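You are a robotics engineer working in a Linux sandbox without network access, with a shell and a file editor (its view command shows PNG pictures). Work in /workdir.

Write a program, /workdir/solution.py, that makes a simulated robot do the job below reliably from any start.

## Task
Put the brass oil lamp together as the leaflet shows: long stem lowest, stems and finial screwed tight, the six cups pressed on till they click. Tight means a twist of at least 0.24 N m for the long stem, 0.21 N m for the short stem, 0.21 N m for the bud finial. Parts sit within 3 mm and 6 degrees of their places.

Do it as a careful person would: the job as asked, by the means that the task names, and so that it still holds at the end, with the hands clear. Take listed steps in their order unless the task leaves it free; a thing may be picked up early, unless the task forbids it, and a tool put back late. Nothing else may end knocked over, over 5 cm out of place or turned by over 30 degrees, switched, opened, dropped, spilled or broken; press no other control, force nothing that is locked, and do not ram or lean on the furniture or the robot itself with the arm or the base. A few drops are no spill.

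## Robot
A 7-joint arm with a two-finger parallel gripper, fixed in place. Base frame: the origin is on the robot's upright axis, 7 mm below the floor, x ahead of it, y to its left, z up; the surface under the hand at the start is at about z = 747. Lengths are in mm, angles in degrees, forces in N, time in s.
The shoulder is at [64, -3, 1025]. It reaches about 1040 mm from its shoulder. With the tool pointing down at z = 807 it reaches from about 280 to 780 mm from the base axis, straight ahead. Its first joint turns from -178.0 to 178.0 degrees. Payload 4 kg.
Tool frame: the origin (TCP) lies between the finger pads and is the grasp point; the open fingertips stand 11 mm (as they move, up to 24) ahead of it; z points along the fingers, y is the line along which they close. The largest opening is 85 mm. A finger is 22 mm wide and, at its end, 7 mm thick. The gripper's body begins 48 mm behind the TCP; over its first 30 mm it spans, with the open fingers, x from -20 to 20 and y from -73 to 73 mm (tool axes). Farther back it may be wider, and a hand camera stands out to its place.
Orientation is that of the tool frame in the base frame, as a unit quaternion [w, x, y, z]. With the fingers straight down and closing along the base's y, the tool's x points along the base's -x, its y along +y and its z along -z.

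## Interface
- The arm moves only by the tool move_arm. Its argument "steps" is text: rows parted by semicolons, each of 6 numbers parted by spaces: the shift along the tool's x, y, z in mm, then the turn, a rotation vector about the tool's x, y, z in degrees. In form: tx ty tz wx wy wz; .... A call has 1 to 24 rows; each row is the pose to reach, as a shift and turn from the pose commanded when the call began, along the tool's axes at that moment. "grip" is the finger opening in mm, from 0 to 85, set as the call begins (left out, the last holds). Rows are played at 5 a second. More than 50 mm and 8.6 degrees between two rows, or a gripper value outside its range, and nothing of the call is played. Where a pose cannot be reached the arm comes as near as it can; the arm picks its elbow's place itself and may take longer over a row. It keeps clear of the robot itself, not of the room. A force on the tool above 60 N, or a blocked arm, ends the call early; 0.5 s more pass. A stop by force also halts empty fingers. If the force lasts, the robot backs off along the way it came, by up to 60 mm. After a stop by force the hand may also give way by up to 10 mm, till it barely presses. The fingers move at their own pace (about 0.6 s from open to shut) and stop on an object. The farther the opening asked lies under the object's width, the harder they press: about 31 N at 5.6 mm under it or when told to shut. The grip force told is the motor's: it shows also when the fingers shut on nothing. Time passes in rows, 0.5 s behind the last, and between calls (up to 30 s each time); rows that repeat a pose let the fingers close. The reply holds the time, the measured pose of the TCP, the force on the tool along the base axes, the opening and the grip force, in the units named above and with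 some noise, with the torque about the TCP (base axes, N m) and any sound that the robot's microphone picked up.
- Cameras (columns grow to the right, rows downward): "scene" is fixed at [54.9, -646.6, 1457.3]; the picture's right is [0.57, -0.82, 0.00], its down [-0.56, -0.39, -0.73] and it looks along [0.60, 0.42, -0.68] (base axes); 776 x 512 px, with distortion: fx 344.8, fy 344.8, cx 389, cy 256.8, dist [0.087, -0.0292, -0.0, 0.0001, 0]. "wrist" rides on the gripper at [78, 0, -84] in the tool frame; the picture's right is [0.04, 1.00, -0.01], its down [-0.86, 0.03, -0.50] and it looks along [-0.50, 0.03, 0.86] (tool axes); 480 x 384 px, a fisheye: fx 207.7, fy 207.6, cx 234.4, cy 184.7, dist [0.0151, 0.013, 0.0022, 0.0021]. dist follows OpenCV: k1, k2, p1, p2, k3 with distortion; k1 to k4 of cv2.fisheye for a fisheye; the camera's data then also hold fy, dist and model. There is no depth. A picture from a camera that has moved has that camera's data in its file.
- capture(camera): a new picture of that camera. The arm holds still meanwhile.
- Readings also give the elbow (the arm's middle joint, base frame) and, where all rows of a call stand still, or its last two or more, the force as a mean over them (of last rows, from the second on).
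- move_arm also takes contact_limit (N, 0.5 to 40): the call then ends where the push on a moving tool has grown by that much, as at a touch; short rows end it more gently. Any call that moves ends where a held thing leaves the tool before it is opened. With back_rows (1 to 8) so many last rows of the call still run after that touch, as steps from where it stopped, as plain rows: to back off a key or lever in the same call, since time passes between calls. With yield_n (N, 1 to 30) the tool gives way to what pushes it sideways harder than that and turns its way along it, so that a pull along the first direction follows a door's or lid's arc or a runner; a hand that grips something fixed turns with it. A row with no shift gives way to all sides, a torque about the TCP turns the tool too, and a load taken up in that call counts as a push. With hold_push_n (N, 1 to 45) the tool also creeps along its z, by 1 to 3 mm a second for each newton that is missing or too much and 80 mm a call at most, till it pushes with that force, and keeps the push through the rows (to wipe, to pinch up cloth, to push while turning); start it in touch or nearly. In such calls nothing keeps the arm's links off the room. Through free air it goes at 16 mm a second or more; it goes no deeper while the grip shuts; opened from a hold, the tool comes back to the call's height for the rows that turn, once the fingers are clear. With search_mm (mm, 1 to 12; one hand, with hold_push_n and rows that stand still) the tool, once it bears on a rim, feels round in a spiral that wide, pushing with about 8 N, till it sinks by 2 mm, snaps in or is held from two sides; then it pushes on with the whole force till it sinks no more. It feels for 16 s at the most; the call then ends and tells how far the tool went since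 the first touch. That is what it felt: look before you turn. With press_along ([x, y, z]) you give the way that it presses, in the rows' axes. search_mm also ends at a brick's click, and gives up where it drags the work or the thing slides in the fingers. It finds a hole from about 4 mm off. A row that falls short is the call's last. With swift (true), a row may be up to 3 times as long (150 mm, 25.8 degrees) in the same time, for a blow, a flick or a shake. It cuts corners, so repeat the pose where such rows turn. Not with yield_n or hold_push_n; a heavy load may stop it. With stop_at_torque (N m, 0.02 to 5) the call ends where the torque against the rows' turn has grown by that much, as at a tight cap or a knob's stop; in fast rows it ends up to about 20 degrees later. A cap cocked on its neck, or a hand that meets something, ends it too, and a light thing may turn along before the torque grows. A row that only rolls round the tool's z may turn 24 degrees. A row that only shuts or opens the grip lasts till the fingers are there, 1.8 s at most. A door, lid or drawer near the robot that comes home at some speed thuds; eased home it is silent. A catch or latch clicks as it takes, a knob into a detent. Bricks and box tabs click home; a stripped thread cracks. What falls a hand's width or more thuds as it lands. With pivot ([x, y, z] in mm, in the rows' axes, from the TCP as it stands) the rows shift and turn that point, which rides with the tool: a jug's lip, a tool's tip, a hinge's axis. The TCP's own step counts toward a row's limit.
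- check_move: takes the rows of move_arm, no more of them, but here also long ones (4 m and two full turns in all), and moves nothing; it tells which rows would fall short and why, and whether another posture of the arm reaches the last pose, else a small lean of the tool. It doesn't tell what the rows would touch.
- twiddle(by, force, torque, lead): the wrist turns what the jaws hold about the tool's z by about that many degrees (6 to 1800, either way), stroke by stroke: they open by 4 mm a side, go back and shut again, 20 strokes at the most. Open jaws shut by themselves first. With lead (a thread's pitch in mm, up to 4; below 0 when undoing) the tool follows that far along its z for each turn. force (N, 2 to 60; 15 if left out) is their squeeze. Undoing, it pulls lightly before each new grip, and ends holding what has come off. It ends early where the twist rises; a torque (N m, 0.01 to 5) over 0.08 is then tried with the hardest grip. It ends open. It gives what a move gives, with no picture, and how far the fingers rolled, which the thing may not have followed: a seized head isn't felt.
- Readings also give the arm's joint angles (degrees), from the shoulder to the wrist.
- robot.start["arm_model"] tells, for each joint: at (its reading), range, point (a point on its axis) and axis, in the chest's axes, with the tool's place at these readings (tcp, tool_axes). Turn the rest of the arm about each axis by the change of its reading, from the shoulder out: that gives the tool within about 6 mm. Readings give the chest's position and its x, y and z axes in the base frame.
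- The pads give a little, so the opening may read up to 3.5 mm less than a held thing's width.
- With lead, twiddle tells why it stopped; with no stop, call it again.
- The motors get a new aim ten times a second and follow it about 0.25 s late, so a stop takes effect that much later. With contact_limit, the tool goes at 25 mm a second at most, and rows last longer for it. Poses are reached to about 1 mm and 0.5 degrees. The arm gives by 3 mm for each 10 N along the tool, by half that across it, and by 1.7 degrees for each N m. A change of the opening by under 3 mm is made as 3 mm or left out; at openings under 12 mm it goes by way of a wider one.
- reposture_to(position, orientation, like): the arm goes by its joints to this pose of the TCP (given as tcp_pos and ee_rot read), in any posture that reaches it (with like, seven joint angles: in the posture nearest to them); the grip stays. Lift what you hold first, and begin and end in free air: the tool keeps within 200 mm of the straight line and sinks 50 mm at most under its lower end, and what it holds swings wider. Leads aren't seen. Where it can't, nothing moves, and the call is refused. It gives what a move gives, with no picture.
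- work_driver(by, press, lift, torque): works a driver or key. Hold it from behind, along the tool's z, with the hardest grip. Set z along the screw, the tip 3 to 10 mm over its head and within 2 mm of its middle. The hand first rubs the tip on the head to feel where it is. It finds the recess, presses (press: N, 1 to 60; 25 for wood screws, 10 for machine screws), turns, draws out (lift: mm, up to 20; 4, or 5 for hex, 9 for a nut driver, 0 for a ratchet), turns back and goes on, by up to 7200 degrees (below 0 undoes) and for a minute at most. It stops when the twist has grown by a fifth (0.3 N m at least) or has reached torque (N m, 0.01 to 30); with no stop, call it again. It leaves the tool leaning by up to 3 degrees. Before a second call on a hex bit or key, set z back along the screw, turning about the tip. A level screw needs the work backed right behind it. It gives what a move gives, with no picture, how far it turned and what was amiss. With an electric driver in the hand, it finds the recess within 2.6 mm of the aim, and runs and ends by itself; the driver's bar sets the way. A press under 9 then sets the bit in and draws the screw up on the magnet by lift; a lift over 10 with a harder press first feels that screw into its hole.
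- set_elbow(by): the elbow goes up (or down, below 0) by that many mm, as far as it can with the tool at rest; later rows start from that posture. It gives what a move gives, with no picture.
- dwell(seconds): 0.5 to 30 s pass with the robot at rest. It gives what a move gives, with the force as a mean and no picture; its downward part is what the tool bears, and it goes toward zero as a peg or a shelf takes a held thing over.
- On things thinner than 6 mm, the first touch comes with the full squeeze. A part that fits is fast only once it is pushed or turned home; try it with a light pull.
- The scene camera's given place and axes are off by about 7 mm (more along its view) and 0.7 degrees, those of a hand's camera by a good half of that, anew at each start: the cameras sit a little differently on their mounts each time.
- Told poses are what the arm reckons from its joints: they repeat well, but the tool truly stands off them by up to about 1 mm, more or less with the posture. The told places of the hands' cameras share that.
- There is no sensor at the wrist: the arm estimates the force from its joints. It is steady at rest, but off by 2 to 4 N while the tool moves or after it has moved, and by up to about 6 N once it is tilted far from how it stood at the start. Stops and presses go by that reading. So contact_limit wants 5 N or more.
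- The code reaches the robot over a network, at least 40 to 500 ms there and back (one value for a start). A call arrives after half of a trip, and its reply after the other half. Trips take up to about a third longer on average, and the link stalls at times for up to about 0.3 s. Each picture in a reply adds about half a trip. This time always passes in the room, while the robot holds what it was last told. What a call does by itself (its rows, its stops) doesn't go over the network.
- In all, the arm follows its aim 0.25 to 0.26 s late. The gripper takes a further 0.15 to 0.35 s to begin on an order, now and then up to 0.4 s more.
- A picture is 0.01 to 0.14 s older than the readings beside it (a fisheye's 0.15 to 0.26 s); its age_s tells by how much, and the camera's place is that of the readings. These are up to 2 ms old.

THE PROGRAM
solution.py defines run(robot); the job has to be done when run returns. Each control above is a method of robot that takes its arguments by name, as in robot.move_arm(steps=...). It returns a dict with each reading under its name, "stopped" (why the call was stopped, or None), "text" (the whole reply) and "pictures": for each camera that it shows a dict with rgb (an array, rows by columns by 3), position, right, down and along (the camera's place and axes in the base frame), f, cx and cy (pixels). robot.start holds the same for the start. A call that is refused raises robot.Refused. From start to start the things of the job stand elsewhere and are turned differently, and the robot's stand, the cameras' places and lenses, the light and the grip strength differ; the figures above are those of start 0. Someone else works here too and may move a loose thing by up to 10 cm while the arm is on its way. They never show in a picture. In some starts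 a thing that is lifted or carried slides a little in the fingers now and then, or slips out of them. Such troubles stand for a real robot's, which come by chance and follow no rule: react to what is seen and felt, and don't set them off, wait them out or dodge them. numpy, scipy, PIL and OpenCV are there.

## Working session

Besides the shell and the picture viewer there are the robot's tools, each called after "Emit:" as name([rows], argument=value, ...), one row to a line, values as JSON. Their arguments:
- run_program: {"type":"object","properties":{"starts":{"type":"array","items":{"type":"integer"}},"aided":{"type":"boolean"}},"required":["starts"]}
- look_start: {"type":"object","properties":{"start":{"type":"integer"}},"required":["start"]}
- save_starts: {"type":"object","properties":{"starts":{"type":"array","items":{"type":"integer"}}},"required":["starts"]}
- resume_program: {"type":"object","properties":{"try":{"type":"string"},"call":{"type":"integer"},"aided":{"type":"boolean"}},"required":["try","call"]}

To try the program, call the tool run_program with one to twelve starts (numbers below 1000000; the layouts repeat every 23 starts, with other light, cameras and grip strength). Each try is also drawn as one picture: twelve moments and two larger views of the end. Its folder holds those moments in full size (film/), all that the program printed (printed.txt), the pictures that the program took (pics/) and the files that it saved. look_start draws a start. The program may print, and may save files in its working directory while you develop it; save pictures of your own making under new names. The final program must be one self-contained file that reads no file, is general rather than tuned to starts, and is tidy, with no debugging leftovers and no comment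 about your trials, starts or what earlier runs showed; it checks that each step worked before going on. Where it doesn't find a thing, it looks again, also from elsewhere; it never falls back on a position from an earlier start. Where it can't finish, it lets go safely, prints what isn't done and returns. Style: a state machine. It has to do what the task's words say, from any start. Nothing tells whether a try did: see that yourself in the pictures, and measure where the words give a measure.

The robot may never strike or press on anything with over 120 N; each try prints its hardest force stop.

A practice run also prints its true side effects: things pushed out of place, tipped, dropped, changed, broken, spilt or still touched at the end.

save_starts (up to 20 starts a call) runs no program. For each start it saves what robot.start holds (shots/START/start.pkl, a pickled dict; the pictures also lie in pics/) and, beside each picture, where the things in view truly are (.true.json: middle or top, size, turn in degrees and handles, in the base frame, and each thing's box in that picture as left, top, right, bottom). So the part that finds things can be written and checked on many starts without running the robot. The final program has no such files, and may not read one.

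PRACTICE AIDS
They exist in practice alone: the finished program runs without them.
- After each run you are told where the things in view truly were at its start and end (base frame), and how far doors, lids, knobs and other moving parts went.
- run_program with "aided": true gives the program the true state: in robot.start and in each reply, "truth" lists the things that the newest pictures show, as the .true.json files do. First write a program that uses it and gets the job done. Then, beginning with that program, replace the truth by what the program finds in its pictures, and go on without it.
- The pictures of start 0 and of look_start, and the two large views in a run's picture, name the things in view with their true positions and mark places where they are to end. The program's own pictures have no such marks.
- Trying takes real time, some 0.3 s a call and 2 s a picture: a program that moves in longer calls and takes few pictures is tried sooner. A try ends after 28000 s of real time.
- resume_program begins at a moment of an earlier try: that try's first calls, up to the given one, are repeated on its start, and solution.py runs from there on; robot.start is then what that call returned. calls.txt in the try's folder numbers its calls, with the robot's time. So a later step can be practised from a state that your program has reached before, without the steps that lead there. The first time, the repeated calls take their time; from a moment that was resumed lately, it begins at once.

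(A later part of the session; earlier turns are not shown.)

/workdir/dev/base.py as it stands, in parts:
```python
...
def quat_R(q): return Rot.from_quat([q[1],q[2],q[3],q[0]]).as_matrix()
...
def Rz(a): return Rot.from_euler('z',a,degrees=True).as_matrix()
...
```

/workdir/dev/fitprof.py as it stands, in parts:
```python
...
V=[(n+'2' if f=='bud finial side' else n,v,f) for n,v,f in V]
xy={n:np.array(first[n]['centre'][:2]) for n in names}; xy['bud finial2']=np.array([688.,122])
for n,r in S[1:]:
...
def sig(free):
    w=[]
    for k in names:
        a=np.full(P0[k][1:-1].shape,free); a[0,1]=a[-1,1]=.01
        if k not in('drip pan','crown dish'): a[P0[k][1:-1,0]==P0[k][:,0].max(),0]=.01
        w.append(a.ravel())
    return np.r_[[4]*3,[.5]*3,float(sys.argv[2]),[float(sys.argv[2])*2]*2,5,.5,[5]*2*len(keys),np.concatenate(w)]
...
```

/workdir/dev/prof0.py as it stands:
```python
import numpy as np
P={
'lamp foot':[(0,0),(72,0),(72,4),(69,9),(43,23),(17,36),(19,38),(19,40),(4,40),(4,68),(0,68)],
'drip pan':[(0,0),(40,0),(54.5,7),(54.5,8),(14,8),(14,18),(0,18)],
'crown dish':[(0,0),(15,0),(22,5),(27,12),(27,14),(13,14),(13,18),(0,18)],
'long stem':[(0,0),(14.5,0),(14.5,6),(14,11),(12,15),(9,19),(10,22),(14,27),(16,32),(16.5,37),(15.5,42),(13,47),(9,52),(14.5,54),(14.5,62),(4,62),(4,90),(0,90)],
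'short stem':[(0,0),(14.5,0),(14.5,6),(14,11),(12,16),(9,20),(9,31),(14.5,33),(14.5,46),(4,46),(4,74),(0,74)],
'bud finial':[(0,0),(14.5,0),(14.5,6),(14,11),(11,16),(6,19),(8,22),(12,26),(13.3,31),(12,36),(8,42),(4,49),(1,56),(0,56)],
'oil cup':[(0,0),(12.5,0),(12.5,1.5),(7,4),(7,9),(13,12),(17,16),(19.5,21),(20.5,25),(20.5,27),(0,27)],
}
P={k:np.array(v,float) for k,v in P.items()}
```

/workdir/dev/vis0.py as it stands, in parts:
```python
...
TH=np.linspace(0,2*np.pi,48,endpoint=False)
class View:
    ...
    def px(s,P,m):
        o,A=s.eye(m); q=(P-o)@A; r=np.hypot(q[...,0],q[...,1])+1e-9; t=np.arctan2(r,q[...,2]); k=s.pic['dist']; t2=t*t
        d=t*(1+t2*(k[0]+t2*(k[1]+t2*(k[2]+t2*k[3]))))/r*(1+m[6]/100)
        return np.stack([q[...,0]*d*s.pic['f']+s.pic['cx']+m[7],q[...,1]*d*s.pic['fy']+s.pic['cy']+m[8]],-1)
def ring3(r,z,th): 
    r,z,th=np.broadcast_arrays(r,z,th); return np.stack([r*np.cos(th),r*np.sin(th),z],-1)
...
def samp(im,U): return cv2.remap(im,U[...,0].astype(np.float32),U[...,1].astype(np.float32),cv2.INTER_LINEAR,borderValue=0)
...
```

View /tmp/m.png

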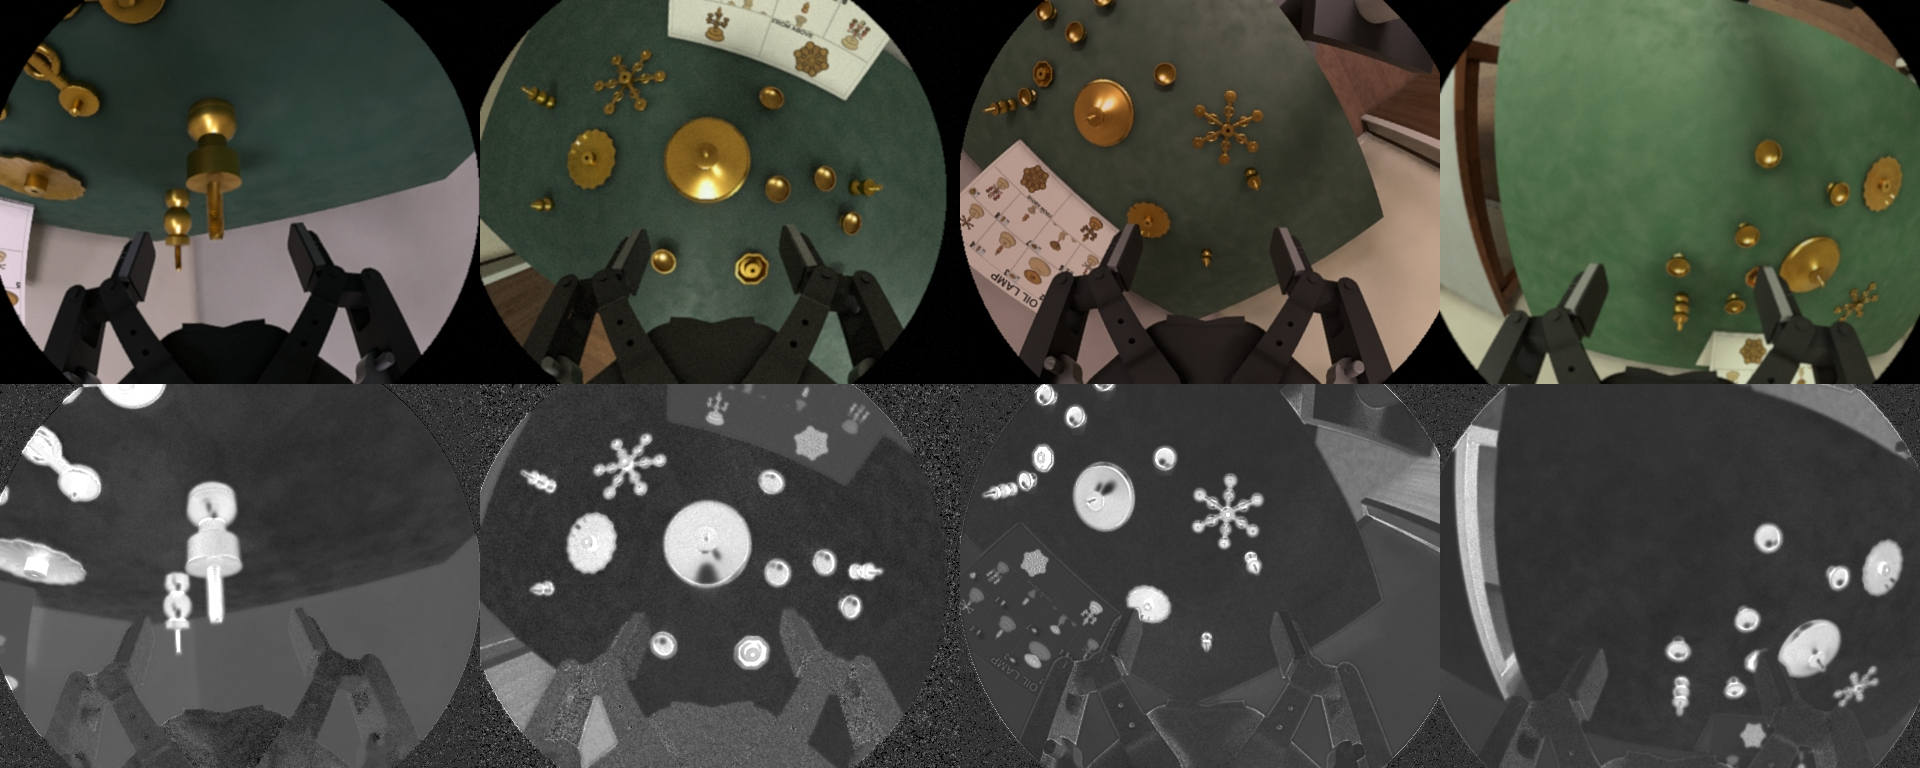

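```bash
cd /workdir/dev && sed -i 's/np.full(P0\[k\]\[1:-1\].shape,free)/np.full(P0[k][1:-1].shape,float(free))/; s/np.array(\[688.,122\])/np.array([694.,119])/; /^for n,r in S\[1:\]:$/,+1d' fitprof.py && (for m in q half qhalf matte; do for f in .01 1; do echo $m $f; python3 fitprof.py $m $f | head -1; done; done; python3 fitprof.py matte 1 show) 2>&1 | tail -30
```

```text
q .01
5 3495 mad 0.34818531125643504 m [ 2.68  1.74 -2.08 -0.51  0.17  0.15 -0.   -0.    0.  ] 733.3869499370809 -0.17057325784544056
q 1
5 3492 mad 0.34714404474825156 m [ 2.53  1.98 -1.44 -0.67 -0.02  0.16 -0.58 -0.89  0.73] 733.5459247255058 -0.1412404542011652
half .01
5 3376 mad 0.310864489749178 m [ 2.72  2.43 -2.34 -0.39  0.14  0.15 -0.   -0.   -0.  ] 734.1835500938988 -0.5627613844911981
half 1
5 3346 mad 0.3090963190808769 m [ 2.64  2.54 -1.92 -0.32 -0.45  0.11 -0.31 -2.25 -0.12] 734.2357094657119 -0.5296275939750738
qhalf .01
5 3346 mad 0.3363922149156357 m [ 2.76  1.85 -2.11 -0.47  0.15  0.11 -0.   -0.    0.  ] 733.4280130085048 -0.31241123768273993
qhalf 1
5 3321 mad 0.3339324527899375 m [ 2.62  2.16 -1.93 -0.6  -0.58  0.07 -0.23 -2.78  0.72] 733.6665446433038 -0.2997811031376398
matte .01
5 3460 mad 0.32670410196683763 m [ 2.72  2.2  -2.48 -0.47  0.15  0.21 -0.   -0.    0.  ] 733.9136045659437 -0.059644390818779335
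matte 1
5 3454 mad 0.32123150730188293 m [ 2.65  2.34 -2.36 -0.71 -0.25  0.17 -0.1  -1.55  1.05] 733.9737230299975 -0.052066953334716094
5 3454 mad 0.32123150730188293 m [ 2.65  2.34 -2.36 -0.71 -0.25  0.17 -0.1  -1.55  1.05] 733.9737230299975 -0.052066953334716094
{'lamp foot': array([0.63, 0.46]), 'drip pan': array([0.99, 0.43]), 'crown dish': array([ 0.71, -0.44]), 'long stem': array([ 0.76, -0.29]), 'short stem': array([0.81, 0.37]), 'bud finial': array([ 0.66, -0.46]), 'oil cup': array([0.09, 0.59]), 'bud finial2': array([ 7.06, -3.23])}
lamp foot [[0.0, 0.0], [72.0, 0.0], [72.0, 8.2], [69.6, 11.2], [43.5, 24.0], [17.0, 36.0], [19.0, 38.0], [20.3, 38.8], [5.1, 40.1], [2.4, 68.0], [0.0, 68.0]]
drip pan [[0.0, 0.0], [40.0, 0.0], [55.8, 6.3], [57.5, 9.4], [14.0, 8.0], [14.0, 18.0], [0.0, 18.0]]
crown dish [[0.0, 0.0], [15.0, 0.0], [22.6, 3.5], [28.9, 11.6], [28.3, 13.3], [13.0, 14.0], [13.6, 18.0], [0.0, 18.0]]
long stem [[0.0, 0.0], [14.1, -0.0], [14.2, 5.4], [14.5, 10.5], [12.5, 15.1], [9.9, 19.4], [10.6, 21.5], [14.3, 26.3], [15.8, 31.9], [16.5, 36.1], [14.8, 41.6], [12.0, 46.3], [9.5, 50.8], [13.5, 54.0], [14.3, 62.3], [4.2, 61.7], [3.3, 90.0], [0.0, 90.0]]
short stem [[0.0, 0.0], [14.5, 0.0], [14.5, 6.0], [14.5, 10.8], [12.0, 15.9], [8.1, 21.0], [8.0, 31.0], [14.5, 32.9], [14.5, 46.7], [4.3, 46.0], [4.0, 74.0], [0.0, 74.0]]
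bud finial [[0.0, 0.0], [14.5, 0.0], [14.5, 6.4], [14.3, 12.5], [10.8, 15.8], [6.0, 19.1], [9.0, 21.4], [12.1, 25.9], [13.1, 30.1], [11.6, 35.9], [8.9, 41.3], [4.0, 47.9], [1.7, 56.0], [0.0, 56.0]]
oil cup [[0.0, 0.0], [12.0, 0.0], [13.2, 2.4], [7.0, 4.0], [7.0, 9.0], [13.3, 11.6], [18.9, 17.0], [19.9, 21.3], [20.5, 23.9], [20.5, 27.0], [0.0, 27.0]]
```

View /tmp/m.png

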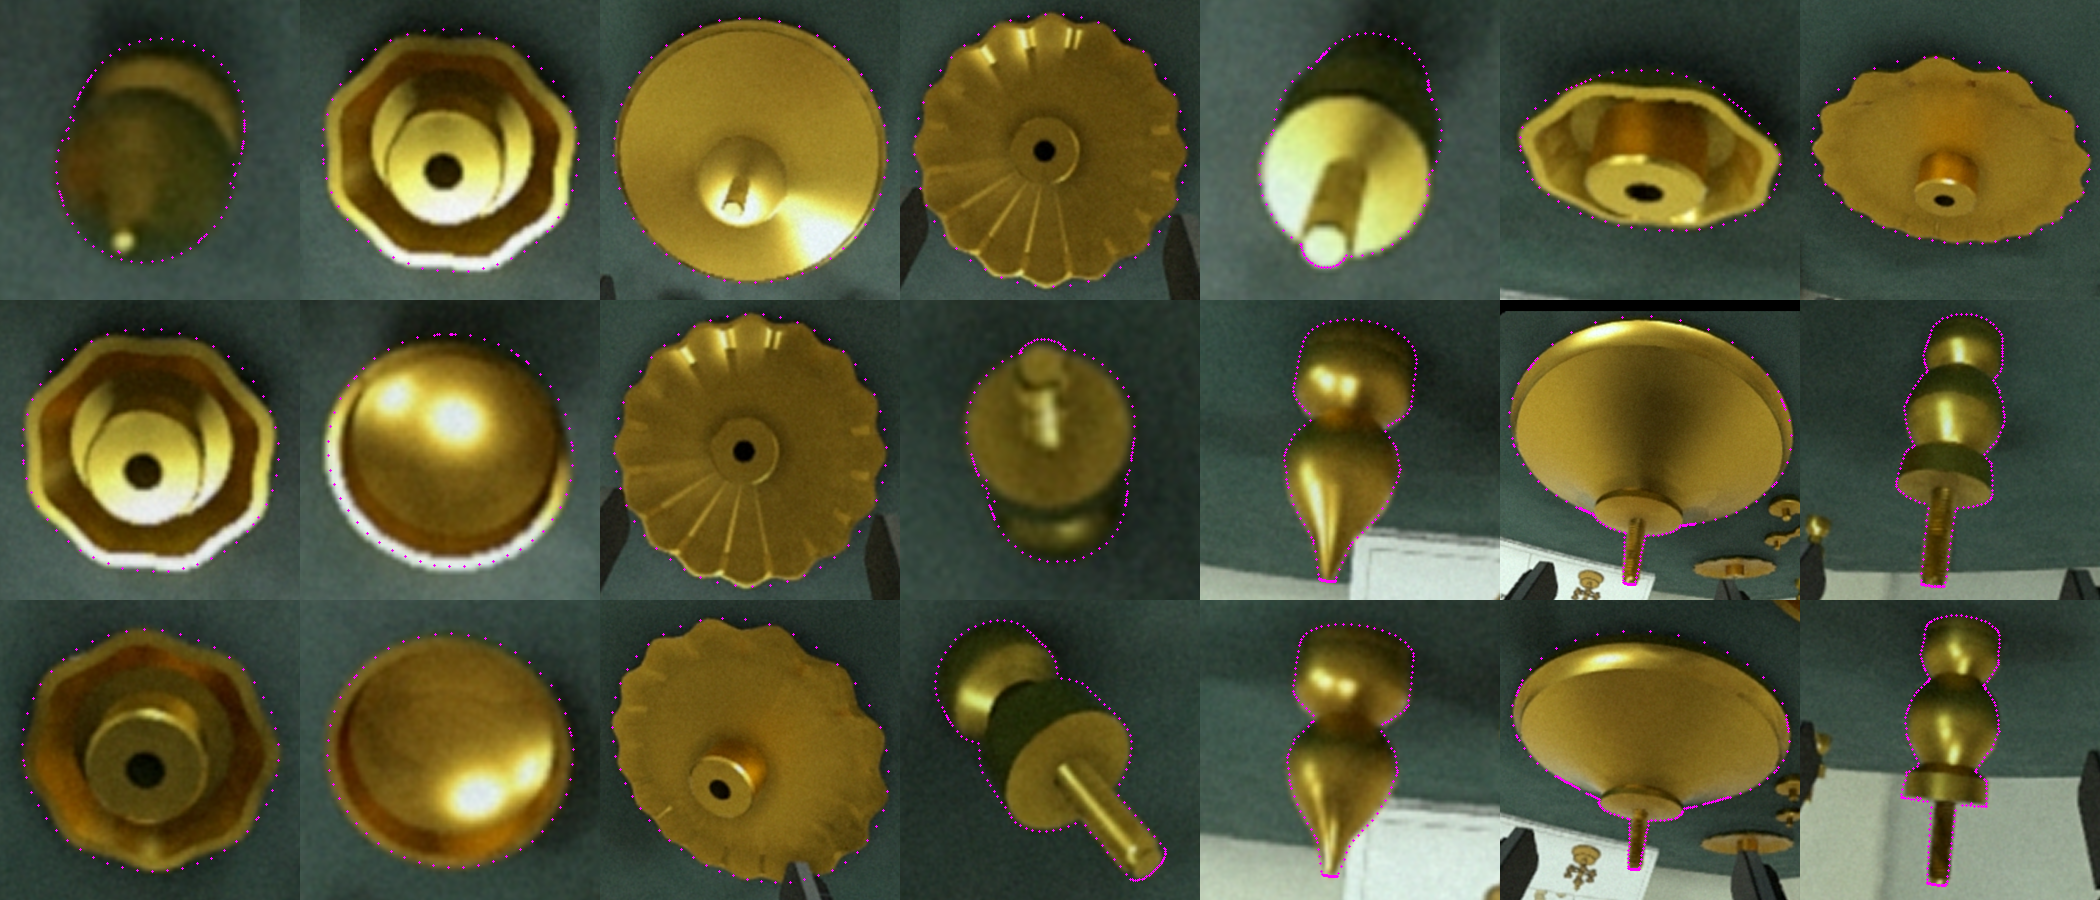

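```bash
cd /workdir/dev && cat > /tmp/a.py <<'E'
import sys; sys.path.insert(0,'/workdir/dev')
from vis0 import *
O=[]
for s in range(23):
    d=pickle.load(open(f'/workdir/shots/{s}/start.pkl','rb')); R=quat_R(d['ee_rot']); p=d['pictures']['wrist']
    pt=np.array(d['arm_model']['point'])
    O.append(np.r_[R.T@(p['position']-d['tcp_pos']),R.T@p['along'],p['rgb'].shape[:2],np.linalg.norm(pt[3]-pt[1]),np.linalg.norm(pt[5]-pt[3]),np.linalg.norm(pt[5]-d['arm_model']['tcp']),pt[0][:2],d['chest position'],p['model']=='fisheye',d['pictures']['scene']['model']=='radial'])
print(np.min(O,0));print(np.max(O,0))
S=pickle.load(open('../runs/006_start21/shots.pkl','rb'))
m=np.array([2.72,2.3,-2.4,-0.43,0.15,0.18,0,0,0]); s=148/144; z0=734.1
def rect(v,c,z,h=85,k=3.4):
    g=np.arange(-h,h,1/k); X,Y=np.meshgrid(g,-g); Pp=np.stack([X,Y,0*X+z],-1)@Rz(61).T*s+[c[0],c[1],z0]
    im=np.ascontiguousarray(samp(v.pic['rgb'],v.px(Pp,m))[:,:,::-1]); return im
o=[]
for n,r in S[1:]:
    if 'ring' in n or 'pan' in n or 'dish' in n or 'cup side' in n:
        v=View(r['pictures']['wrist']); C=[]
        if 'ring' in n:
            p=np.array([465.7,514,z0]); C=[((0,0),14,18),((0,0),4.4,18)]
            for a in np.radians(61+60*np.arange(6)):
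                u=np.array([np.cos(a),np.sin(a)]); C+=[(66*u,12,4),(66*u,2.5,13),(37*u,10,2)]
        elif 'pan' in n: p=np.array([626.9,581.4,z0]); C=[((0,0),14,18),((0,0),4.4,18),((0,0),14,4),((0,0),54.5,10)]
        elif 'dish' in n: p=np.array([687.7,187.6,z0]); C=[((0,0),13,18),((0,0),4.4,18),((0,0),13,4),((0,0),27,15)]
        else: p=np.array([410.2,314.5,z0]); C=[((0,0),20.5,27),((0,0),12.5,0),((0,0),7,5)]
        U=np.concatenate([v.px(p+s*(ring3(r_,z,TH[::2])+[c[0],c[1],0]),m) for c,r_,z in C])
        c=(U.max(0)+U.min(0))/2; h=(U.max(0)-U.min(0)).max()/2+6; z=250/h
        im=cv2.warpAffine(v.pic['rgb'][:,:,::-1],np.array([[z,0,250-c[0]*z],[0,z,250-c[1]*z]]),(500,500),flags=cv2.INTER_CUBIC)
        for u in (U-c)*z+250: cv2.circle(im,tuple(np.round(u).astype(int)),1,(255,0,255),-1)
        o.append((n,im))
g=lambda n,i:[im for k,im in o if k==n][i]
cv2.imwrite('/tmp/m.png',np.vstack([np.hstack([g('branch ring top',0),g('branch ring side',0),g('branch ring side',1)]),np.hstack([g('drip pan side',0),g('crown dish side',0),g('oil cup side',0)])]))
E
python3 /tmp/a.py 2>&1 | tail
```

```text
[  75.1    -6.63  -84.     -0.51   -0.07    0.86  384.    480.    420.73  314.33  309.5    60.      0.     -0.3    -0.2  1024.6     1.      1.  ]
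[  84.84    5.9   -76.8    -0.36    0.06    0.93  384.    480.    420.92  314.51  309.6    60.      0.      0.1     0.2  1025.1     1.      1.  ]
```

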